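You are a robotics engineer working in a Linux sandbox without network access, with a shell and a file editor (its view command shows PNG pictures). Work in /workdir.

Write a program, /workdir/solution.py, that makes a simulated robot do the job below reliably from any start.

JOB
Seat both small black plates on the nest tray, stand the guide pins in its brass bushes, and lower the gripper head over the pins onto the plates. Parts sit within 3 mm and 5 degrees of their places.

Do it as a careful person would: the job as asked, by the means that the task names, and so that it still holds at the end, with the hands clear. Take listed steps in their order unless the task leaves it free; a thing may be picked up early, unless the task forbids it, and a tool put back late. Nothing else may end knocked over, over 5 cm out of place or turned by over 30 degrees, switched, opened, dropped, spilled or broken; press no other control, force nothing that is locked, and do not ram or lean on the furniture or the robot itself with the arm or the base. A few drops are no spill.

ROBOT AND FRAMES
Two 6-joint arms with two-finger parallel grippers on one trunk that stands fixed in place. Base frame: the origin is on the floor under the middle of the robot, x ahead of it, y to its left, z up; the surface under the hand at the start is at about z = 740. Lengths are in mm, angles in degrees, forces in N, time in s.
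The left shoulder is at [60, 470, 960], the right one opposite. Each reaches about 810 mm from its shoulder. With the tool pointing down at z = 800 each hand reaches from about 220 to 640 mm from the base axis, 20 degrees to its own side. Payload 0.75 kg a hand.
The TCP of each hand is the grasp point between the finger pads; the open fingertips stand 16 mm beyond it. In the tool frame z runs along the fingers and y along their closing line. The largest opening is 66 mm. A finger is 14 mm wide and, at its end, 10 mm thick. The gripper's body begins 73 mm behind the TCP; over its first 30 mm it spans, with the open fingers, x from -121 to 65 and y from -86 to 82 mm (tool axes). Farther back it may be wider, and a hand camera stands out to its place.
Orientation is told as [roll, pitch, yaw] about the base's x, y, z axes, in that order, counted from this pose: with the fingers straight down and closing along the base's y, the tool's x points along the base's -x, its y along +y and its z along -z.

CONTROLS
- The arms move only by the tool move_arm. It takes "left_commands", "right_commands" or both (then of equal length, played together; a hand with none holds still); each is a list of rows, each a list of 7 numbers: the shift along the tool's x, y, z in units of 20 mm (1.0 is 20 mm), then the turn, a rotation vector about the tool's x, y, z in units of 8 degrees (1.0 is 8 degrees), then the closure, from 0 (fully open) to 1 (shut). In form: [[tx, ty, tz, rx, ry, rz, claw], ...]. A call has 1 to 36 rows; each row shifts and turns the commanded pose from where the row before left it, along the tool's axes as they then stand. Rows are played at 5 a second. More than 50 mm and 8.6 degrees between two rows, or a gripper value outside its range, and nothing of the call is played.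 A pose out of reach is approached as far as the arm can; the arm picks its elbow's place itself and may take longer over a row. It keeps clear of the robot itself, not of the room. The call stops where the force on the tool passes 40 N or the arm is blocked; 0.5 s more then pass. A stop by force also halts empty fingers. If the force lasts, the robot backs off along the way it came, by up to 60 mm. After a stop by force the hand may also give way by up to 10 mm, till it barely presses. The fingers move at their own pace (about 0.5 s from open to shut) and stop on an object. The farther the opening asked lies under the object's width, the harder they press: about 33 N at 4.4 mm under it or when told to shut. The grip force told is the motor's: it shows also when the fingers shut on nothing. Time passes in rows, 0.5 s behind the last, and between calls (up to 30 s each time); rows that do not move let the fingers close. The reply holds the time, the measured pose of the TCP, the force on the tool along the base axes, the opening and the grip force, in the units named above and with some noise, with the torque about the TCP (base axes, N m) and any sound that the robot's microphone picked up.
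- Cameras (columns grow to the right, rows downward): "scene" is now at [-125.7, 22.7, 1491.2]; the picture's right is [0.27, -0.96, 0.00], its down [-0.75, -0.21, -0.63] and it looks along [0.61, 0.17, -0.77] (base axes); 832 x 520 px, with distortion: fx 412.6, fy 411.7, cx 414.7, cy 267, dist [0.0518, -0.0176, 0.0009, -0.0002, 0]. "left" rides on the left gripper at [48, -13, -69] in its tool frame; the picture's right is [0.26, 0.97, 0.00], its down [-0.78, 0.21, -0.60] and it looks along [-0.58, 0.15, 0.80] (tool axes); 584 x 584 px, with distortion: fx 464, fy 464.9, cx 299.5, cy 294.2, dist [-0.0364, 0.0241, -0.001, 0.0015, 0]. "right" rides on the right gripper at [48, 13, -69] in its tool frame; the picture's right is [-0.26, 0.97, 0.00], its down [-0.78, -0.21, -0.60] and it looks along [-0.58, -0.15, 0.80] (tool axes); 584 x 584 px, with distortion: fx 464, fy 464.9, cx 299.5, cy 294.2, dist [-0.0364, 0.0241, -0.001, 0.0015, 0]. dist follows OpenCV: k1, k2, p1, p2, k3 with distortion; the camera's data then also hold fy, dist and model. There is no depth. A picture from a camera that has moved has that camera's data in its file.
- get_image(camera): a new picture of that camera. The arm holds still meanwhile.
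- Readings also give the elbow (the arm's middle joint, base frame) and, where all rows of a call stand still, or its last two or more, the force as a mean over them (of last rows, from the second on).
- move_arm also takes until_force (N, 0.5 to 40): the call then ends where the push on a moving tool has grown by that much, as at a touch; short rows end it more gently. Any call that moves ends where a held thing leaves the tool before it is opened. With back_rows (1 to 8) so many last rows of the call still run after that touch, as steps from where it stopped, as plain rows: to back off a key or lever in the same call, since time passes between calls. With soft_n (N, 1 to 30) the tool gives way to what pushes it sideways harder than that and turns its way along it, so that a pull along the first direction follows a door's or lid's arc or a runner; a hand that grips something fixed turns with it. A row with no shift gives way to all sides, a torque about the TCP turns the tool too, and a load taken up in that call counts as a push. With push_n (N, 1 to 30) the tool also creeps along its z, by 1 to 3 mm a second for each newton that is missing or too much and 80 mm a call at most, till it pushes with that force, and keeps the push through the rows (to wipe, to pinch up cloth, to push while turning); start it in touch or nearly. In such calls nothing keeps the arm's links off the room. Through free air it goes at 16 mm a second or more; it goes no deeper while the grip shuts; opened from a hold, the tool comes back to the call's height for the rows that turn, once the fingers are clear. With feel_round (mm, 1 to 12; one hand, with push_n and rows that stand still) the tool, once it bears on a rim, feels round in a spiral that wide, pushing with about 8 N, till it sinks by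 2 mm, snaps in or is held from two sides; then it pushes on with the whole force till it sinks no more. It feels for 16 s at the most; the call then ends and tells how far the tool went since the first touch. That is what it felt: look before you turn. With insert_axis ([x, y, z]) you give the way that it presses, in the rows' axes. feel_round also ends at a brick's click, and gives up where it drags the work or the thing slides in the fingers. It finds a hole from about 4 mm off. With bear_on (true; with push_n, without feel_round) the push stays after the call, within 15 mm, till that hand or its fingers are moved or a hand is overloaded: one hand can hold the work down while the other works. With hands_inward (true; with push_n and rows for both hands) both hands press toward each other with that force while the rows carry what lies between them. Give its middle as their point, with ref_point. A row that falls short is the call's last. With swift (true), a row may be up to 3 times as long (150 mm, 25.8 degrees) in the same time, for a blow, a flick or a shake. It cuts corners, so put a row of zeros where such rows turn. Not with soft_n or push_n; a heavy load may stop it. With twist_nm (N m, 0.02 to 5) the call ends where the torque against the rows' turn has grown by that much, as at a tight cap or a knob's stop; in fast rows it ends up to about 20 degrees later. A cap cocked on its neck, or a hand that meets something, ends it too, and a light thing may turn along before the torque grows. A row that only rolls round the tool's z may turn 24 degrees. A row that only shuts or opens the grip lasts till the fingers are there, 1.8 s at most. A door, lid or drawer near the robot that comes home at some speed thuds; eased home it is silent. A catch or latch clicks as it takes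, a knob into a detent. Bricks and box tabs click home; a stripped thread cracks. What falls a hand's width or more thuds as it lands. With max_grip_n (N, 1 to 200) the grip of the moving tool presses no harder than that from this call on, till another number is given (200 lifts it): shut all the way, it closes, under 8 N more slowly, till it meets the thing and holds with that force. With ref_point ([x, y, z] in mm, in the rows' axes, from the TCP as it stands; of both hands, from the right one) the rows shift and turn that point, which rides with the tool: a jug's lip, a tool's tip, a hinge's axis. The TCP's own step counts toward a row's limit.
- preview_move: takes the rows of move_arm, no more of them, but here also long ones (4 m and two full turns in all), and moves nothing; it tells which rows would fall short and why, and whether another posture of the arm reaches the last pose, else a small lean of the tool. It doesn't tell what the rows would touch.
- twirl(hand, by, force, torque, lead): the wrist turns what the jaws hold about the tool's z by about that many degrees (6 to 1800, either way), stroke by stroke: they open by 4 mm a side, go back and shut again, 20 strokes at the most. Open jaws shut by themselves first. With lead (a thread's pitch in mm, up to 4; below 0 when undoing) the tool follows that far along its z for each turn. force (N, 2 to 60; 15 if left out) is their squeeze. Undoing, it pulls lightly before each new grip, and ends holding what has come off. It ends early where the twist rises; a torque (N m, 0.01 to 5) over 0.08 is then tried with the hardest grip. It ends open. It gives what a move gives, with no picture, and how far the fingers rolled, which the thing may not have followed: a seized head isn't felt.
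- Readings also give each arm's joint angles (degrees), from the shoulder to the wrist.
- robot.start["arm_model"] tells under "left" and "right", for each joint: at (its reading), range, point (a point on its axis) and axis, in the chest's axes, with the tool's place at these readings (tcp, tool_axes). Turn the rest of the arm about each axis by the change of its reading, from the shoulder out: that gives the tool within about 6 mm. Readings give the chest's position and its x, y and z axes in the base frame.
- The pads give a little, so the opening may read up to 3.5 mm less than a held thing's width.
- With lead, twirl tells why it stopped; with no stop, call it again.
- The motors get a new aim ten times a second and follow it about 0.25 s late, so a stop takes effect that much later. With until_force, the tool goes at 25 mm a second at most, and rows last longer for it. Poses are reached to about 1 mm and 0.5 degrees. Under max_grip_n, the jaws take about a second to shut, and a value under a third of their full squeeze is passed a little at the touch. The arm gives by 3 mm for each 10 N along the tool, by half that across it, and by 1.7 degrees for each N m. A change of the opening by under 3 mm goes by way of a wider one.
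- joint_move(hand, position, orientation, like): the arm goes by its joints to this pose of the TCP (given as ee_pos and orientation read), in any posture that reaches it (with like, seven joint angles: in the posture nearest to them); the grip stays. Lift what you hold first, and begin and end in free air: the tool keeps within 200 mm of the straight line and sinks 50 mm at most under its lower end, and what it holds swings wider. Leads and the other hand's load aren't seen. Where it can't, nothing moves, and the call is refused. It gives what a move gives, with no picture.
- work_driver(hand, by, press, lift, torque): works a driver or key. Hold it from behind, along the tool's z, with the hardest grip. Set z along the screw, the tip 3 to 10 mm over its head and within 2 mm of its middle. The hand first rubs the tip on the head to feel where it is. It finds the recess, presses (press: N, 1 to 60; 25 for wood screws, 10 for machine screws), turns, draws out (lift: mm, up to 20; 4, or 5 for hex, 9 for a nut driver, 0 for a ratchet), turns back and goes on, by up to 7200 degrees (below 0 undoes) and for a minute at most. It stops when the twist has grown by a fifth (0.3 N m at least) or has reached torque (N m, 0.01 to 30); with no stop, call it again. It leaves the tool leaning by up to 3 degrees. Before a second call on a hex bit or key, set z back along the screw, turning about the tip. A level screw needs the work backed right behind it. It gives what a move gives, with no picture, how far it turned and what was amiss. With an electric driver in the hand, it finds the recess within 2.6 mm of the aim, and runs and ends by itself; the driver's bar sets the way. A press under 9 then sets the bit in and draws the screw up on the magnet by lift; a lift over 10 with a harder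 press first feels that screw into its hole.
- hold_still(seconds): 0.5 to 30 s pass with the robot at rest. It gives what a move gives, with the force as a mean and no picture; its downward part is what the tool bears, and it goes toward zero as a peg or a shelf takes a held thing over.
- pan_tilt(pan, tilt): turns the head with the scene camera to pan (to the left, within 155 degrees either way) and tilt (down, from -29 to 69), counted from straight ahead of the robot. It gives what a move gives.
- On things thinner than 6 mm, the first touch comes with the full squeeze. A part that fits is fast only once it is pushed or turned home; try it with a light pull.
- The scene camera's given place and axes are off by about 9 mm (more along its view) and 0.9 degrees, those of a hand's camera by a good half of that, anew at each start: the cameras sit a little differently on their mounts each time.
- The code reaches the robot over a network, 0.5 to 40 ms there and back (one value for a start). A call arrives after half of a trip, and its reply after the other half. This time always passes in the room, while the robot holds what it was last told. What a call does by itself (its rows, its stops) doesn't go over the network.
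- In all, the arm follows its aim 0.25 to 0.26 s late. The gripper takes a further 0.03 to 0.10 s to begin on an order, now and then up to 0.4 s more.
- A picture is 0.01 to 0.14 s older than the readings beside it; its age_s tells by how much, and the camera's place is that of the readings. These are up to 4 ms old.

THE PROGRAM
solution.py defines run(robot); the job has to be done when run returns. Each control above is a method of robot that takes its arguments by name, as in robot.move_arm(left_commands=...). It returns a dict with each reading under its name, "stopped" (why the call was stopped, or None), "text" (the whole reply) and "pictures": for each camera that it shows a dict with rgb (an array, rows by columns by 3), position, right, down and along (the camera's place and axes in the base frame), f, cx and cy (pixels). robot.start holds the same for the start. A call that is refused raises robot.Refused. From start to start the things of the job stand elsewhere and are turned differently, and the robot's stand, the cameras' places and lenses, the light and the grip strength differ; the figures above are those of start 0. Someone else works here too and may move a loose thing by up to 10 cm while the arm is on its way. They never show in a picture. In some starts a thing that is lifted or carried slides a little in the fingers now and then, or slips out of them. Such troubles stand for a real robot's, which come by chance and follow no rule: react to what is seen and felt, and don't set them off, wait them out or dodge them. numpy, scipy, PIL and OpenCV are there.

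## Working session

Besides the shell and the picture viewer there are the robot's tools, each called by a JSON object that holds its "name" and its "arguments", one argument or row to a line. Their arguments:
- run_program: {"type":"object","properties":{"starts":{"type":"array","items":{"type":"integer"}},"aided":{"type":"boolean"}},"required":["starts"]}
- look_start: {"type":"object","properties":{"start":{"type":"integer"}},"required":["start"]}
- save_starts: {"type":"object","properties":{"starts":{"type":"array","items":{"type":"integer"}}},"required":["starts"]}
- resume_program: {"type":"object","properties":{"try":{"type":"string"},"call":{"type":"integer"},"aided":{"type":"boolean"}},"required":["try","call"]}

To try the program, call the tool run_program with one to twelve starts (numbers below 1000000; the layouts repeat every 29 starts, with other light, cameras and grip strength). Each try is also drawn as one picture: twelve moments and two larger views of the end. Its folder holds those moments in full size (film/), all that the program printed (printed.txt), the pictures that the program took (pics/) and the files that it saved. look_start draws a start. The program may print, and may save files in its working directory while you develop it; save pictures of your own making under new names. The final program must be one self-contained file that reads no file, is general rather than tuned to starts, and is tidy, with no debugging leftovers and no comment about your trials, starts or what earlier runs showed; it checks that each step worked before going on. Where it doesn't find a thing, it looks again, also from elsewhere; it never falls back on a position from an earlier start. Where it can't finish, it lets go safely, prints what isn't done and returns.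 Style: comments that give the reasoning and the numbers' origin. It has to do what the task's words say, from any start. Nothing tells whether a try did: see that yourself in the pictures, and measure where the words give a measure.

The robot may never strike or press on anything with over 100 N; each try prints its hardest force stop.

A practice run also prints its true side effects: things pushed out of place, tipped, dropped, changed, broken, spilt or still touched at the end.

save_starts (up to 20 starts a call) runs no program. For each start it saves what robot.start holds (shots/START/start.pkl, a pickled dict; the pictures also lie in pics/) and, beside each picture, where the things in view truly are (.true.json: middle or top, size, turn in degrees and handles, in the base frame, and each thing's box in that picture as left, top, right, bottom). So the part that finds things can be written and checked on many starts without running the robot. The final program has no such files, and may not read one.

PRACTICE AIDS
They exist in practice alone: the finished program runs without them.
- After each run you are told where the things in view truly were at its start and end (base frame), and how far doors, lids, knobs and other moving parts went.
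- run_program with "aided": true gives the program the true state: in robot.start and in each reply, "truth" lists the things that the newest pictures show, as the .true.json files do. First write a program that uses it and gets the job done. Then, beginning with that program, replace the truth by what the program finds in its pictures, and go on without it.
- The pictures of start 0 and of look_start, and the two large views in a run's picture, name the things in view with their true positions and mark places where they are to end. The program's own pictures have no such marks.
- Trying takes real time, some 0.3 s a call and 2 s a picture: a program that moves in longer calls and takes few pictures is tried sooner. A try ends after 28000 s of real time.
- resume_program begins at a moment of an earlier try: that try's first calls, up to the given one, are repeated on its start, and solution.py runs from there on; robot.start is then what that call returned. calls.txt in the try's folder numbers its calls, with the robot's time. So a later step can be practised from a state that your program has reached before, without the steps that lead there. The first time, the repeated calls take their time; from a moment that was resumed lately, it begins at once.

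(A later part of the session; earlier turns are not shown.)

View /workdir/v/a.png

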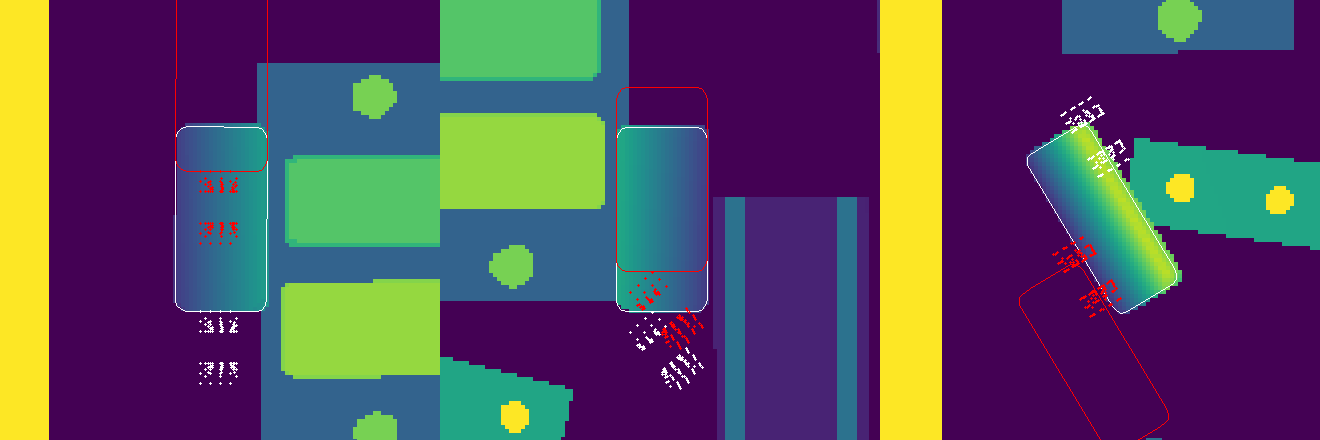

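```bash
cd /workdir && wc -c src/* && cat src/35_plan.py
```

```text
  2490 src/10_geom.py
  6779 src/12_shapes.py
  3430 src/14_things.py
 14648 src/16_vision.py
  4959 src/17_gleam.py
  4496 src/17z_find.py
  2541 src/18_hand.py
  3938 src/19_linkage.py
  9055 src/20_arm.py
  9450 src/30_room.py
 16487 src/35_plan.py
 15513 src/40_cell.py
 21751 src/50_job.py
  2064 src/dev_rec.py
117601 total


# ---------------------------------------------------------------- choosing a grip, a hand and a way

LIFT = 45.0  # how far a thing goes straight up: out of its hole, and over its neighbours
REGRIP = 6.0  # what it counts, beside the costs of grips and stances, to put a thing down and take it anew


class Grip:
    """A way to hold a shape: the tool's pose in its frame, the width between the pads, and a cost.

    A rough grip only serves to fetch a thing that no good one can reach. With a push, it only stands beside the thing.
    """

    def __init__(self, shape, T, width, cost=0.0, rough=False, push=None):
        self.shape, self.pose, self.width, self.cost, self.rough, self.push = shape, T, width, cost, rough, push
        self.load = Thing(shape, inverse(T))
        points = self.load.cloud
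        between = (np.abs(points[:, :2]) < (20, 45)).all(1)
        self.overlap = FINGERTIP + 5 - points[between, 2].min(initial=FINGERTIP)  # back so far, the tips are clear of it
        self.approach = self.overlap + 35  # and from here the hand has a last look

    def fits(self):
        hand = np.vstack([HAND_POINTS, finger_points(self.width + 8)])
        return all(self.shape.distance(carry(self.pose @ shift(0, 0, -back), hand)) > 1.5 for back in (0, 10, 20, 30))


def tips_at(point, axes, depth=0.0):
    """The tool's pose with the middle of the fingertips at point, or by depth past it."""
    return shift(point) @ axes @ shift(0, 0, depth - FINGERTIP)


def tips_down_to(along, height, lean, skew=0):
    """The same for a hand that leans along x, with the pads' lower corner at a height."""
    tilt = np.radians(lean)
    return tips_at((along + PAD * np.tan(tilt), 0, height + PAD * abs(np.sin(tilt))), tool_axes(skew, lean))


def askew(width, skew, overlap=2 * PAD):
    """The opening that it takes to hold something of this width at an angle, where the pads overlap it by so much."""
    return width / np.cos(np.radians(skew)) + overlap * abs(np.tan(np.radians(skew)))


def plate_grips():
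    """Across the plate, down to its underside, or past that where there is room.

    Far off the hand has to lean the way that the arm points, and so may have to take a plate askew.
    A plate that is propped up by one side is taken with both fingertips down at the lower one.
    """
    for lean, along, height in itertools.product((0, 12, 24, 34, 43, -12, -24, -33, -40), range(-32, 33, 16), (0.5, -4, 2.5)):
        yield Grip(PLATE, tips_down_to(along, height, lean), 46, (lean / 25) ** 2 + (along / 20) ** 2 + max(height + 1, 0) ** 2 / 8)
    for lean, along, skew in itertools.product((24, 34, 43, -33, -40), range(-32, 33, 8), (-24, -16, -8, 8, 16, 24)):
        cost = 4 + (lean / 25) ** 2 + (along / 20) ** 2 + (skew / 8) ** 2
        yield Grip(PLATE, tips_down_to(along, 0.5, lean, skew), askew(46, skew), cost, True)
    for lean, along, skew, roll in itertools.product((0, 24, 34, 43, -33), (-28, 0, 28), (-20, 0, 20), (-30, -20, -10, 10, 20, 30)):
        T = shift(0, 0, 4) @ turn(roll, 0, 0) @ tips_down_to(along, -3 - 23 * abs(np.sin(np.radians(roll))), lean, skew)
        yield Grip(PLATE, T, askew(46, skew), 8 + (lean / 25) ** 2 + (along / 20) ** 2 + (skew / 8) ** 2 + (roll / 10) ** 2, True)


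def pin_grips():
    """From above and deep, which holds it in line. Only a pin that lies is taken at a slant by the very tips."""
    for lean, height in itertools.product((0, 12, 24, 36, -12, -24, -36), (48, 62, 76)):
        yield Grip(PIN, tips_at((0, 0, height), tool_axes(0, lean), 14), 12, (lean / 25) ** 2 + (height - 48) / 14)
    for lean in (50, 60, 70, 90, -50, -60, -70, -90):
        yield Grip(PIN, shift(0, 0, 52) @ turn(0, -90 * np.sign(lean), 0) @ tips_down_to(0, -5, lean - 90 * np.sign(lean)), 12,
                   3 + (lean / 40) ** 2)


def head_grips():
    """By its block: across the beam or, as is needed to stand it up when it lies on its side, along the beam.

    Far off it is taken by its knob, from any side. If it lies there, the hand leans along the beam and
    takes it from knob to beam, above the hoses, or at worst by a bush, a cup or the beam's edge.
    """
    for lean in (0, 12, 24, 34, 44, -12, -24, -34, -44):
        yield Grip(HEAD, tips_at((0, 0, GRIP_Z), tool_axes(0, lean), 12), 40, (lean / 25) ** 2)
    for lean in (0, 15, 30, 45, 52, 60, 75, 90, -15, -30, -45, -52, -60, -75, -90):
        yield Grip(HEAD, tips_at((0, 0, GRIP_Z + 7), tool_axes(90, lean), 10), 44, 1 + (lean / 40) ** 2)
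    for lean in (105, 120, 130, -105, -120, -130):
        yield Grip(HEAD, tips_at((0, 0, GRIP_Z + 7), tool_axes(90, lean), 2), 44, (lean / 45) ** 2, True)
    for spin, lean in itertools.product(range(0, 180, 20), (20, 30, 40, -20, -30, -40)):
        yield Grip(HEAD, turn(0, 0, spin) @ tips_down_to(-3 * np.sign(lean), 82, lean), 34, 12 + (lean / 30) ** 2, True)
    for side, lean in itertools.product((turn(90, 0, 0), turn(-90, 0, 0)), (0, 15, 30, 38, 45, 50, -15, -30, -38, -45)):
        yield Grip(HEAD, shift(0, 0, 62.4) @ side @ tips_down_to(0, 3, lean), 57, 3 + (lean / 30) ** 2, True)
        for skew in (-24, -16, -8, 0, 8, 16, 24):
            T = shift(0, 0, 43.8) @ side @ tips_down_to(-(BUSH_Y - 5) * np.sign(lean or 1), -11, lean, skew)
            yield Grip(HEAD, T, askew(20, skew), 25 + (lean / 30) ** 2 + (skew / 12) ** 2, True)
        for skew, height in itertools.product((-32, -24, -16, 16, 24, 32), (14, 17)):
            T = shift(0, 0, 37.8) @ side @ shift(-60 * np.sign(lean or 1), 0, height) @ tool_axes(skew, lean)
            yield Grip(HEAD, T, askew(8, skew, 34), 20 + height + (lean / 30) ** 2 + (skew / 12) ** 2, True)
    for x, lean, skew in itertools.product((-NEST_Y, NEST_Y), (120, 135, 145, -120, -135, -145), (-15, 0, 15)):
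        T = tips_at((x, 0, 5), turn(0, 0, 0) @ turn(0, 0, 90) @ turn(0, 0, 0) @ tool_axes(0, lean) @ turn(skew, 0, 0), 6)
        yield Grip(HEAD, T, 24, 32 + (lean / 60) ** 2 + (skew / 12) ** 2, True)


def pushes(shape, lying):
    """The fingertips 3 mm off each side of a shape. lying is a level frame under its middle."""
    for bearing, aside, spin, lean, height in itertools.product(range(0, 360, 45), (0, -12, 12), range(0, 360, 45), (0, 20, 36), (2, -3)):
        frame = lying @ turn(0, 0, bearing)
        T = frame @ shift(0, aside, 0) @ turn(0, 0, spin) @ tips_down_to(0, height, lean)
        while shape.distance(carry(T, finger_points(6))) < 3:
            T = shift(2 * frame[:3, 0]) @ T
        yield Grip(shape, T, 0, (lean / 25) ** 2 + abs(aside) / 8 + bearing % 90 / 20, True, -frame[:3, 0])


GRIPS = {shape: list(filter(Grip.fits, grips))
         for shape, grips in ((PLATE, plate_grips()), (PIN, pin_grips()), (HEAD, head_grips()))}
GRIPS[PLATE] += [Grip(PLATE, FLIP @ grip.pose, grip.width, grip.cost, True) for grip in GRIPS[PLATE]]
LYING = {PLATE: [np.eye(4), FLIP], PIN: [shift(0, 0, PIN_LENGTH / 2) @ turn(0, 90, 0) @ shift(0, 0, -6)], HEAD: []}
# No hand can turn a plate over by itself. It is stood on its end, 15 degrees past upright, and topples the rest of the way.
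TOPPLING = shift(-46, 0, 0) @ turn(0, -75, 0) @ shift(46, 0, 0)
# The turns that leave a shape as it is.
SYMMETRIES = {PLATE: [turn(0, 0, 0), turn(0, 0, 180)], HEAD: [turn(0, 0, 0), turn(0, 0, 180)],
              PIN: [end @ turn(0, 0, spin) for end in (np.eye(4), shift(0, 0, PIN_LENGTH) @ turn(180, 0, 0))
                    for spin in range(0, 360, 15)]}
# Room beside each finger, room beyond it to the next thing, how far the tips may be held up by what
# the thing lies on, and what each of these choices costs.
FINGER_ROOM = [(8, 4, 1, 0.0), (6, 2, 1, 0.5), (4, 2, 3.2, 1.5), (3, 0, 3.2, 3.5), (1.5, 0, 3.2, 8.0)]


class Stance:
    """An arm that holds a thing at one pose in one grip, as it is picked up or put down."""

    def __init__(self, arm, grip, T, opening, cost):
        self.arm, self.grip, self.pose, self.opening, self.cost = arm, grip, T, opening, cost
        self.final = False  # whether the pose is the thing's place in the job
        self.shove = None  # if the thing is only to be pushed: by how much


def stance(arm, grip, T, relief):
    """The stance, if the hand can come in along its fingers and go straight up from there; else None."""
    tool = T @ grip.pose
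    if tool[2, 2] > -0.3:
        return None
    path = []
    for back, up in ((0, 0), (grip.approach, 0), (0, LIFT), (0, 1.5 * LIFT)):
        path.append(arm.solve(pose(tool[:3, :3], tool[:3, 3] - back * tool[:3, 2] + up * UP)))
        if path[-1] is None or np.abs(path[-1] - path[0]).max() > 50:
            return None
    for beside, margin, held_up, cost in FINGER_ROOM:
        opening = min(grip.width + 2 * beside, OPENING)
        if relief.clearance(carry(tool, finger_points(opening)), margin) > -held_up:
            break
    else:
        return None
    body = min(relief.clearance(arm_points(arm, q, HAND_POINTS), 8) for q in path[:2])
    # A stretched arm is less exact, a straight wrist has to swing round, and no joint should be near its end.
    least, most = np.min(path, 0), np.abs(path).max(0)
    strain = [(45 - least[2]) / 10, (35 - least[4]) / 10, (most[1] - 64) / 3, (most[5] - 145) / 15, (most[3] - 50) / 30,
              (20 - body) / 12, (arm.moment(path[0], grip.load) - 1.1) / 0.08]
    return Stance(arm, grip, T, opening, cost + np.sum(np.maximum(strain, 0) ** 2)) if body > 5 else None


def stances(T, relief, holds):
    """For each hold (an arm and a grip) that works on a thing at T, its best stance."""
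    best = {}
    for arm, grip in holds:
        options = [stance(arm, grip, T @ same, relief) for same in SYMMETRIES[grip.shape]]
        if any(options):
            best[arm, grip] = min(filter(None, options), key=lambda option: option.cost)
    return best


class Plan:
    """The cheapest way to bring a shape to a goal, with new grips on the way where no one grip serves both ends."""

    def __init__(self, shape, goal, arms, others, origin):
        self.shape, self.goal, self.arms, self.others, self.origin = shape, goal, arms, others, origin
        self.relief = Relief(others, furniture(origin))
        self.holds = list(itertools.product(arms, GRIPS[shape]))
        self.direct = True  # whether the thing may go straight to the goal

    def free_spots(self):
        """Poses where the thing can be left: on the bench, or a plate also across the tray's bosses or the rest's ribs."""
        props = Relief([thing for thing in self.others if self.shape is PLATE and thing.shape in (TRAY, REST)])
        rests = {PLATE: [resting(PLATE, 4)], PIN: [resting(PIN, 6, 0, 90)],
                 HEAD: [resting(HEAD, 45.4), resting(HEAD, 20, 90), resting(HEAD, 20, -90)]}[self.shape]
        for x, y, yaw, rest in itertools.product(range(-32, 300, 32), range(-256, 161, 32), range(0, 180, 30), rests):
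            T = shift(*self.origin[:2] + (x, y), 0) @ turn(0, 0, yaw) @ rest
            rim, points = carry(T, self.shape.points), carry(T, self.shape.cloud)
            ground = props.under(rim, 0)
            borne = rim[ground > ground.max() - 0.5] - carry(T, self.shape.middle)
            firm = ground.max() == TABLE or all((borne @ about_z(a)[:, 0]).max() > 13 for a in np.arange(0, 6.3, 0.2))
            points[:, 2] = ground.max() + np.maximum(points[:, 2] - TABLE - 10, 0)  # what overhangs does so by 10 mm
            if firm and points[:, 0].min() > self.origin[0] - 85 and self.relief.clearance(points, 10) > -0.5:
                yield shift(0, 0, ground.max() - TABLE) @ T

    def spots(self):
        """The free spots, cheapest first, each after what it costs to get from there to the goal."""
        holds = [hold for hold in self.holds if not hold[1].rough][::3 if self.shape is PLATE else 1]  # enough to judge by
        onward = {hold: put.cost for hold, put in stances(self.goal, self.relief, holds).items()}
        tables = [(T, stances(T, self.relief, holds)) for T in self.free_spots()]
        for _ in range(2):
            costs = [REGRIP + gap(T, self.goal)[0] / 300
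                     + min((hold[1].cost + pick.cost + onward.get(hold, np.inf) for hold, pick in table.items()), default=np.inf)
                     for T, table in tables]
            for cost, (_, table) in zip(costs, tables):
                for hold, put in table.items():
                    onward[hold] = min(onward.get(hold, np.inf), put.cost + cost)
        return sorted(((cost, T) for cost, (T, _) in zip(costs, tables) if cost < np.inf), key=lambda spot: spot[0])

    def put(self, hold, limit=np.inf, regrip=True, drops=(0,)):
        """The best stance to put the thing down in, with the cost of all that follows; None if none is under limit.

        Where the fingertips would meet the bench first, it may be let go from a small height.
        """
        best = stances(self.goal, self.relief, [hold]).get(hold) if self.direct and not hold[1].rough else None
        if best:
            best.final, limit = True, min(limit, best.cost)
        spots = self.spots if regrip and limit > REGRIP + 1 else []
        if self.shape is PLATE and hold[1].pose[2, 2] > 0:  # it is held upside down
            spots = [(cost, T @ same @ TOPPLING) for cost, T in spots if T[2, 3] < TABLE + 1 for same in SYMMETRIES[PLATE]]
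        for (cost, T), drop in itertools.product(spots, drops):
            if cost >= limit:
                break
            put = stances(shift(drop * UP) @ T, self.relief, [hold]).get(hold)
            if put and put.cost + cost + drop / 2 < limit:
                best, limit = put, put.cost + cost + drop / 2
                best.cost, best.pose = limit, shift(-drop * UP) @ put.pose
        return best if best and best.cost <= limit else None

    def pick(self, T, shunned=(), regrip=True):
        """The cost of the whole way from the pose T, and the stance to pick the thing up in, if it can be unlike the shunned.

        Where no whole way is in sight, any stance will do: the thing can then be set down in the open.
        """
        picks = list(stances(T, self.relief, self.holds).values())
        for pick in picks:
            pick.cost += 3 * sum(max(gap(pick.pose @ pick.grip.pose, tool)) < 20 for tool in shunned)
        picks.sort(key=lambda pick: pick.grip.cost + pick.cost)
        least, best = np.inf, picks[0] if picks else None
        for further in (False, True) if regrip else (False,):
            for pick in picks:
                cost = pick.grip.cost + pick.cost
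                put = self.put((pick.arm, pick.grip), least - cost, further) if cost < least else None
                if put:
                    least, best = cost + put.cost, pick
        return least, best

    def shove(self, T):
        """For a thing that no grip can take: the stance to push it from to where one can, or else None."""
        points, options = carry(T, self.shape.cloud), {}
        borne = np.maximum(points[:, 2], self.relief.under(points, 4)) + 1.5  # it may slide along what it touches
        edge = min(points[:, 0].min() - 3, self.origin[0] - 85)
        grips = [grip for lying in LYING[self.shape] for grip in pushes(self.shape, lying)]
        for arm, grip, same in itertools.product(self.arms, grips, SYMMETRIES[self.shape] if self.shape is PIN else [np.eye(4)]):
            begin = stance(arm, grip, T @ same, self.relief)
            way = unit((T @ same)[:3, :3] @ grip.push * (1, 1, 0))
            for length in range(10, 71, 10) if begin else ():
                moved = points + length * way
                if ((self.relief.under(moved, 1) > borne).any() or moved[:, 0].min() < edge
                        or not stance(arm, grip, shift(length * way) @ begin.pose, self.relief)):
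                    break
                if length in (20, 40, 70):
                    options.setdefault(tuple(np.round(length * way / 8)), []).append((begin, length * way))
        least, best = np.inf, None
        for same_end in options.values():
            begin, way = min(same_end, key=lambda option: option[0].cost + option[0].grip.cost)
            picks = stances(shift(way) @ T, self.relief, self.holds).values()
            cost = begin.cost + begin.grip.cost + min([pick.cost + pick.grip.cost for pick in picks] + [50]) - np.linalg.norm(way) / 30
            note('   shove', way, begin.cost, begin.grip.cost, cost)  # DEV
            if cost < least:
                least, best, begin.shove = cost, begin, way
        return best
```

```bash
cd /workdir && cat src/50_job.py
```

```text
# ---------------------------------------------------------------- picking up and putting down

# How far over its place a part is lined up: just clear of the boss, the bush or the pins' tops.
# The head is lined up once more before it lands, as it has 2 mm of play on the pins.
ENTRY = {PLATE: (7.0,), PIN: (26.0,), HEAD: (42.0, 6.0)}
# How much higher it arrives, since it may have slid down in the fingers on the way.
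SPARE = {PLATE: 12.0, PIN: PIN_SLIDE - 3, HEAD: 22.0}
# How far it may be from its place when it is let go, and how far afterwards: sideways, in height and in tilt.
# A plate that isn't over its boss rides 1 mm high or more; a pin or the head that has entered slides on by itself.
ENTERED = {PLATE: (1.3, 0.7), PIN: (3.5, 8.0), HEAD: (1.5, 4.0)}
SEATED = {PLATE: (1.6, 1.2, 1.2), PIN: (2.8, 5.0, 3.5), HEAD: (2.6, 2.0, 1.3)}
# How far round a part that has landed on a rim feels for its place.
FEEL = {PLATE: 4.0, PIN: 9.0, HEAD: 5.0}
MOST_STEPS = 60  # the job takes ten without troubles


def sits(thing, goal):
    """Whether a part is in the place goal, whichever way round."""
    sideways, height, tilt = SEATED[thing.shape]
    off = thing.middle - carry(goal, thing.shape.middle)
    axis, upright = (2, abs(thing.pose[2, 2])) if thing.shape is PIN else (0, thing.pose[2, 2])
    return (np.linalg.norm(off[:2]) < sideways and abs(off[2]) < height and upright > np.cos(np.radians(tilt))
            and abs(thing.pose[:3, axis] @ goal[:3, axis]) > np.cos(np.radians(4)))


def squared(T):
    """A thing's pose in the tool frame, turned about the TCP till it lies flat against the pads."""
    across = max([*T[:3, :3].T, *-T[:3, :3].T], key=lambda axis: axis[1])
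    return turn(unit(np.cross(across, (0, 1, 0))) * angle(across, np.array([0, 1, 0]))) @ T


class Job(Cell):
    """Brings the parts to their places."""

    def __init__(self, robot):
        super().__init__(robot)
        self.busy, self.plan, self.stuck = self.arms["left"], None, 0
        self.tried, self.shunned = [], []  # tool poses of all picks so far, and of those that led to trouble

    def goals(self, shape):
        return [self.tray.pose @ place for place in PLACES[shape]]

    def placed(self, thing):
        return any(sits(thing, goal) for goal in self.goals(thing.shape))

    def vacant(self, shape):
        return [goal for goal in self.goals(shape) if not any(sits(thing, goal) for thing in self.of(shape))]

    def in_the_way(self, thing, T):
        """A part that would lie on the thing, or in it, at the pose T; else None."""
        points = carry(T, thing.shape.cloud)
        for other in [other for shape in PLACES for other in self.of(shape) if other is not thing]:
            if not self.placed(other):
                top = Relief([other]).under(points, 0)
                if (top > np.maximum(points[:, 2].max() + 3, TABLE + 1)).any() or (
                        T is not thing.pose and (top > np.maximum(points[:, 2] + 3, TABLE + 1)).any()):
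                    return other
            elif other.shape is HEAD and np.linalg.norm(points.mean(0) - self.tray.middle) < 110:
                return other
        return None

    def choose(self, shape):
        """The next thing to take for this step of the job, and the stance for it. Sets the plan."""
        loose, goals = [thing for thing in self.of(shape) if not self.placed(thing)], self.vacant(shape)
        if not loose:
            raise GiveUp("a %s can't be found" % shape.name)
        snap(self)  # DEV
        plans = {(thing, i): Plan(shape, goal, self.arms.values(), self.others(thing), self.origin)
                 for thing in loose for i, goal in enumerate(goals)}
        blocked = {(thing, i): self.in_the_way(thing, thing.pose) or self.in_the_way(thing, goals[i]) for thing, i in plans}
        costs = {move: min(plan.pick(move[0].pose, regrip=False)[0], 3 * REGRIP) for move, plan in plans.items()}

        def urgency(move):
            """Pair things and places for the least cost in all. The harder goes first, while the tray is free to regrip on."""
            rest = sum(cost for other, cost in costs.items() if other[0] is not move[0] and other[1] != move[1])
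            return round(costs[move] + rest, 3), -costs[move]

        for thing, i in sorted([move for move in plans if not blocked[move]], key=urgency):
            self.plan = plans[thing, i]
            cost, pick = self.plan.pick(thing.pose, self.shunned)
            note('PLAN', shape.name, i, cost, pick and (pick.arm.side, round(pick.grip.width), round(angle((pick.pose @ pick.grip.pose)[:3, 2], -UP)), pick.opening))  # DEV
            if pick:
                return thing, pick
        for thing in filter(None, blocked.values()):
            self.plan = Plan(thing.shape, self.goals(thing.shape)[0], self.arms.values(), self.others(thing), self.origin)
            self.plan.direct = False
            pick = self.plan.pick(thing.pose, self.shunned)[1]
            note('CLEAR', thing.shape.name, bool(pick))  # DEV
            if pick:
                return thing, pick
        for thing in loose:  # it may have been seen wrongly, so seek it anew
            self.things.remove(thing)
            self.look_round(self.nearest_arm(thing.middle), thing.middle)
        self.stuck += 1
        raise (GiveUp if self.stuck > 2 else Mishap)("no hand can bring the %s to its place" % shape.name)

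    def in_block(self, pin, view):
        """A pin that stands in the block, placed by the block's edges, as it mirrors what is round it; else None."""
        for block, hole in itertools.product(self.of(BLOCK), HOLES):
            if pin.shape is PIN and np.linalg.norm(carry(block.pose @ hole, PIN.middle) - pin.middle) < 10:
                seen = refine(block, [view], (12, 6, 3, 2), (2, 2, 1, 0.3, 0.3, 1), self.others(block))
                upright = pose(aimed(pin.pose, pin.pose[2, 2] * UP)[:3, :3]) @ shift(-PIN.middle)
                if seen.score > FAIR_SCORE[BLOCK]:
                    return Thing(PIN, shift(carry(seen.pose @ hole, PIN.middle)) @ upright, seen.score)
        return None

    def sight(self, arm, thing, T):
        """The thing as the hand sees it near the pose T. That also makes up for the arm's error in this posture."""
        view = self.picture(arm)
        seen = self.in_block(Thing(thing.shape, T), view) or either_way_up(
            Thing(thing.shape, T), [view], (16, 8, 4, 2), (3, 3, 1.5, 1.5, 1.5, 3), self.others(thing))
        keep('hover', view, [seen]); note('hover', thing.shape.name, seen.score, seen.support, 'moved', seen.middle - carry(T, thing.shape.middle), truth(thing.shape.name, seen.middle))  # DEV
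        if seen.score < FAIR_SCORE[thing.shape]:
            self.things.remove(thing)
            self.doubted.append(thing)
            raise Mishap("the %s is no longer where it was" % thing.shape.name)
        return seen

    def pick(self, thing, stance):
        """Take a thing up, unless it turns out to lie otherwise than the stance was made for."""
        arm, grip, shape = stance.arm, stance.grip, thing.shape
        self.busy = arm
        self.tried.append(stance.pose @ grip.pose)
        arm.open(stance.opening)
        self.travel(arm, stance.pose @ grip.pose @ shift(0, 0, -grip.approach))
        seen = self.sight(arm, thing, stance.pose)
        tool = seen.pose @ grip.pose
        if gap(tool, stance.pose @ grip.pose)[0] > 6:
            thing.pose = grounded(seen).pose
            return
        near = tool @ shift(0, 0, -grip.overlap)
        arm.line(near)
        arm.settle(near, tolerance=1.2, tries=4)
        if arm.sink(tool) and (arm.tool[2, 3] > tool[2, 3] + 1 or np.linalg.norm(arm.miss(arm.q, tool, (0, 0, 0))) > 1.5):
            arm.correct(tool, (0, 0, 0), until_force=TOUCH)
        note('down', arm.miss(arm.q, tool, (0, 0, 0)) / MISS_WEIGHTS, arm.force)  # DEV
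        try:
            if not astray(seen, self.others(thing)):  # whose gleam the fingers shade
                seen = self.sight(arm, thing, seen.pose)  # someone may have moved it meanwhile
            off = arm.tool[:3, 3] - (seen.pose @ grip.pose)[:3, 3]
            if np.linalg.norm(off) < 7 and off[2] < 3.5:
                arm.open(0)
            note('shut', arm.width, off, arm.force)  # DEV
            if not (5 if grip.rough else grip.width - 4) < arm.width < grip.width + 2.5:
                raise Mishap("the fingers didn't get hold of the %s" % shape.name)
        except Mishap:
            arm.open(stance.opening)
            arm.withdraw(grip.approach)
            raise
        self.things.remove(thing)
        arm.load, arm.holding = Thing(shape, inverse(arm.tool) @ seen.pose), arm.width
        arm.load.pose[1, 3] -= (arm.load.pose @ grip.pose)[1, 3]  # the pads have brought it to their middle
        note('moment', '%.3f' % arm.moment(arm.q, arm.load))  # DEV
        height = arm.tool[2, 3]
        if arm.moment(arm.q, arm.load) > SURE_MOMENT + 0.03 and self.haul(arm):
            if grip.rough or arm.moment(arm.q, arm.load) > SURE_MOMENT:
                return self.release(arm, Stance(arm, grip, levelled(Thing(shape, arm.tool @ arm.load.pose)), stance.opening, 0))
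            height = arm.tool[2, 3]
        arm.lift(max(height + (1.5 if shape is PIN else 1) * LIFT, arm.tool[2, 3]))

    def haul(self, arm):
        """Draw a load that is too far out for the shoulder in along the bench. Returns whether there was a way.

        If the load is hemmed in, the elbow lifts it out first.
        """
        for height in arm.tool[2, 3] + np.array([0, LIFT, 1.6 * LIFT]):
            arm.lift(height)
            self.check_load(arm)
            way = Ways(arm, self.relief()).haul()
            if way:
                aside, path = way
                begin, end = path[0], path[-1]  # DEV
                note('HAUL', aside[0] - arm.q[0], begin[:3, 3] - arm.tool[:3, 3], numbers(end @ inverse(begin))[5], end[:3, 3] - begin[:3, 3], '%.3f' % arm.moment(arm.solve(end, slack=8), arm.load))  # DEV
                if not (arm.swing(aside, step=20) and arm.line(path[0], step=5) and arm.play([arm.solve(T, slack=4) for T in path])):
                    raise Mishap("the %s caught on something" % arm.load.shape.name)
                note('hauled', arm.miss(arm.q, end, (0, 0, 0)) / MISS_WEIGHTS, arm.force)  # DEV
                self.check_load(arm)
                return True
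        return False

    def check_load(self, arm):
        """Measure how the load lies in the fingers, as it may have slid. Returns the view."""
        view = self.picture(arm)
        if arm.lost():
            raise Mishap("the %s slipped out of the fingers" % arm.load.shape.name)
        own = view.at(arm.mount)
        own.uncover()
        hand, shape = [Thing(fingers(arm.width)[0], np.eye(4))], arm.load.shape

        # A pin's edges are too faint to overrule the pose that it was gripped in, or to show a slide along its axis.
        def fitted(T):
            spread = (1, 0.5, 1, 0.5, 1.5, 0.5) if shape is PIN else (4, 0.8, 4, 1.5, 5, 1.5)
            return refine(Thing(shape, T), [own], (24, 12, 6, 3), spread, hand)

        seen = fitted(arm.load.pose)
        first = seen.score  # DEV
        if shape is not PIN and seen.score < max(arm.load.score - 0.06, FAIR_SCORE[shape] + 0.1):
            down = unit(arm.tool[2, :3] * (-1, 0, -1))
            guesses = [shift(slide * down) @ shift(0, 0, 8) @ turn(0, tilt, 0) @ shift(0, 0, -8) @ T
                       for T in (arm.load.pose, squared(arm.load.pose)) for tilt in (0, 10, -10, 22, -22, 36, -36)
                       for slide in ((0, 6) if shape is PLATE else (0, 8, 16, 26, 38))]
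            best = max(map(fitted, guesses), key=lambda thing: thing.score)
            seen = best if best.score > seen.score + 0.04 else seen
        keep('held', own, [seen]); note('held', first, seen.score, seen.support, 'w', arm.width, numbers(seen.pose @ inverse(arm.load.pose)), carry(arm.tool, seen.middle), truth(seen.shape.name, carry(arm.tool, seen.middle)))  # DEV
        arm.load = seen
        return view

    def deliver(self, arm):
        """Carry the load to its goal or to a spot for a new grip, as it now lies in the fingers."""
        self.check_load(arm)
        shape = arm.load.shape
        rough = shape is not PIN and (arm.load.score < FAIR_SCORE[shape] or gap(arm.load.pose, squared(arm.load.pose))[1] > 5)
        stance = self.plan.put((arm, Grip(shape, inverse(arm.load.pose), arm.width + 2, rough=rough)), drops=(0, 4))
        if stance is None:
            self.set_down(arm)
            raise Mishap("the %s couldn't be brought to its place as it was held" % shape.name)
        note('PUT', stance.final, stance.cost, stance.opening, carry(stance.pose, shape.middle) - self.tray.pose[:3, 3])  # DEV
        heights = ENTRY[shape] if stance.final else (8.0,)
        above = shift((heights[0] + SPARE[shape]) * UP) @ stance.pose @ stance.grip.pose
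        self.travel(arm, above)
        for _ in range(3):
            view = self.check_load(arm)
            if max(gap(arm.load.pose @ stance.grip.pose, np.eye(4))) > 5:
                return
            goal = self.tray_error(view, [Thing(shape, arm.tool @ arm.load.pose)]) @ stance.pose
            if shape is PIN and stance.final:
                self.gauge(arm, goal)
            if self.lower(arm, goal, heights, stance.final):
                return self.release(arm, stance)
            arm.lift(above[2, 3])
        self.plan.direct = False
        raise Mishap("the %s doesn't go in" % shape.name)

    def tray_error(self, view, also=()):
        """What turns a true pose near the tray into the one at which this view has it."""
        tray = refine(self.tray, [view], (12, 6, 3, 2), (1.5, 1.5, 1.5, 0.3, 0.3, 0.3), self.things + list(also))
        keep('tray', view, [tray, *also]); note('tray', tray.score, tray.support, numbers(inverse(self.tray.pose) @ tray.pose))  # DEV
        return tray.pose @ inverse(self.tray.pose) if tray.score > 0.45 and tray.support > 15 else np.eye(4)

    def gauge(self, arm, goal):
        """Find out how far a pin has slid, by setting its foot on the tray's base beside the bush."""
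        tool = goal @ inverse(arm.load.pose)
        inward = 5 * unit((self.tray.middle - goal[:3, 3]) * (1, 1, 0))  # to the middle of the free part
        aside = min((shift(inward + x * self.tray.pose[:3, 0]) @ tool for x in (-35, 35)),
                    key=lambda T: np.linalg.norm(T[:3, 3] - SHOULDER[arm.side]))
        arm.line(shift((arm.tool[2, 3] - tool[2, 3]) * UP) @ aside, step=10)
        arm.feel(1)
        slide = arm.tool[2, 3] - tool[2, 3]
        arm.load.pose = shift(-slide * arm.tool[2, :3]) @ arm.load.pose
        note('gauge', slide, arm.miss(arm.q, aside, (0, 0, 0)) / MISS_WEIGHTS, arm.force)  # DEV
        arm.lift(arm.tool[2, 3] + ENTRY[PIN][0] + 6)

    def lower(self, arm, goal, heights, final):
        """Let the load down onto a pose, lining it up at these heights. Returns whether it has got there."""
        shape = arm.load.shape
        sideways, height = ENTERED[shape] if final else (np.inf, 8.0)
        arm.line(shift(heights[0] * UP) @ goal @ inverse(arm.load.pose), step=10)
        for begin, end in [*zip(heights, heights[1:])] + [(heights[-1], -3.0)] * 3:
            if begin < heights[0]:  # the pins may have turned the head in the fingers, and it would wedge
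                self.check_load(arm)
            tool = goal @ inverse(arm.load.pose)
            ends = carry(arm.load.pose, [(0, 0, 0), (0, 0, PIN_LENGTH if shape is PIN else 0)])
            foot = min(ends, key=lambda end: carry(tool, end)[2])
            arm.settle(shift(begin * UP) @ tool, foot)
            note('near', arm.miss(arm.q, tool, foot) / MISS_WEIGHTS, arm.force)  # DEV
            if not (final and shape is PIN):  # a firm touch would lever a pin over in the fingers
                arm.sink(shift(end * UP) @ tool, foot)
            off = carry(arm.tool, foot) - carry(tool, foot)
            aside, enough = np.linalg.norm(off[:2]), end + 6 if end > 0 else height
            note('down', arm.miss(arm.q, tool, foot) / MISS_WEIGHTS, arm.force)  # DEV
            if final and off[2] > enough and aside < sideways and not arm.lost():  # in line, yet on a rim
                arm.feel(FEEL[shape])
                off = carry(arm.tool, foot) - carry(tool, foot)
                aside = np.linalg.norm(off[:2]) - FEEL[shape] / 2
                note('FELT', arm.miss(arm.q, tool, foot) / MISS_WEIGHTS, arm.force)  # DEV
            if arm.lost() or off[2] > enough and (aside < sideways or end > 0):
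                return False
            if end < 0 and aside < sideways:
                return True
        return False

    def release(self, arm, stance):
        """Let go, back away, and see where the thing has come to rest."""
        shape = arm.load.shape
        arm.open(stance.opening)
        arm.load = None
        self.things.append(Thing(shape, stance.pose))
        arm.withdraw(stance.grip.approach)
        view = self.picture(arm)
        thing, view = self.things[-1], view.at(inverse(self.tray_error(view)) @ view.camera)
        seen = refit(thing, [view], (16, 8, 4, 2), (2, 2, 3, 1.5, 1.5, 3), self.others(thing))
        keep('after', view, [seen]); note('after', seen.score, seen.support, seen.middle - thing.middle, 'tilt', angle(seen.pose[:3, 2], stance.pose[:3, 2]), sits(seen, stance.pose), truth(shape.name, seen.middle))  # DEV
        if not (stance.final and sits(seen, stance.pose)):
            thing.pose = grounded(seen).pose
        if seen.score < FAIR_SCORE[shape]:
            raise Mishap("the %s isn't where it was put" % shape.name)
        if stance.final and not sits(seen, stance.pose):
            raise Mishap("the %s doesn't sit in its place" % shape.name)
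        if not self.plan.direct:  # something was amiss on the tray
            self.look_round(arm, self.tray.middle)

    def set_down(self, arm):
        """Put the load down just as it is held: on the nearest free part of the bench, or else where it is."""
        relief = self.relief()
        low = shift(0, 0, TABLE - carry(arm.tool, arm.cloud)[:, 2].min()) @ arm.tool
        spots = [shift(*(spot - low[:3, 3])[:2]) @ low for spot in self.origin + lattice((-30, -260, 0), (260, 160, 0), 20)]
        for T in sorted(spots, key=lambda T: gap(T, low)[0]):
            if relief.clearance(carry(T, arm.cloud), 20) > -0.5 and all(arm.solve(shift(z * UP) @ T) is not None for z in (0, 30)):
                with contextlib.suppress(Mishap):
                    self.travel(arm, shift(30 * UP) @ T)
                break
        path = [arm.q]  # the shoulder alone can lower the hand from any posture
        while relief.clearance(carry(arm.forward(path[-1]), arm.cloud), 0) > -3 and len(path) < 100:
            path.append(path[-1] + (0, 0.4, 0, 0, -0.4, 0))
        arm.play(path, until_force=TOUCH)
        arm.open(min(arm.width + 16, OPENING))
        arm.load = None
        arm.withdraw(60)

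    def recover(self, again):
        """Get clear after a mishap and look at what it has done. If it has happened again, begin with a new grip."""
        arm = self.busy
        arm.rest()
        if arm.lost():
            arm.load = None
        if arm.load and again:
            self.set_down(arm)
        if arm.load:
            arm.lift(arm.tool[2, 3] + 20)
        else:
            spot = arm.tool[:3, 3]
            arm.lift(spot[2] + 20)
            arm.open(OPENING)
            self.look_round(arm, spot)

    def undone(self):
        return [shape for shape in PLACES if self.vacant(shape)]

    def work(self):
        """Do the steps in their order, each time the first that isn't done, till a last look finds all in place."""
        trouble, troubles = None, collections.Counter()
        for _ in range(MOST_STEPS):
            try:
                if trouble:
                    self.recover(troubles[trouble] % 2 == 0)
                    trouble = None
                if self.busy.load:
                    self.deliver(self.busy)
                elif self.undone():
                    self.pick(*self.choose(self.undone()[0]))
                else:
                    self.busy.open(OPENING)
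                    self.look_round(self.busy, self.tray.middle)
                    if not self.undone():
                        return
            except (Mishap, self.robot.Refused) as mishap:
                print("Trouble: %s." % mishap)
                note('MISHAP', str(mishap))  # DEV
                trouble = str(mishap)
                troubles[trouble] += 1
                self.shunned += self.tried[-1:]
                if troubles[trouble] > 6:
                    break
        raise GiveUp("too much has gone wrong")

    def clear_away(self):
        """Set down what is still held, and take the hands out of the way."""
        if self.busy.load:
            self.set_down(self.busy)
        for arm in self.arms.values():
            self.travel(arm, PARKED[arm.side])


def run(robot):
    job = Job(robot)
    try:
        for arm in job.arms.values():
            arm.swing(arm.solve(PARKED[arm.side]))
        job.find_tray()
        job.search(job.calibrate())
        job.work()
        print("The plates are seated, the pins stand in the bushes, and the head rests on the plates.")
    except (GiveUp, Mishap, robot.Refused) as reason:
        undone = job.undone() if job.tray else PLACES
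        print("Stopped because %s. Not in place: %s." % (reason, ", ".join(shape.name for shape in undone)))
    try:
        if job.tray:
            job.clear_away()
    except (Mishap, robot.Refused) as reason:
        print("The hands aren't parked: %s." % reason)
```

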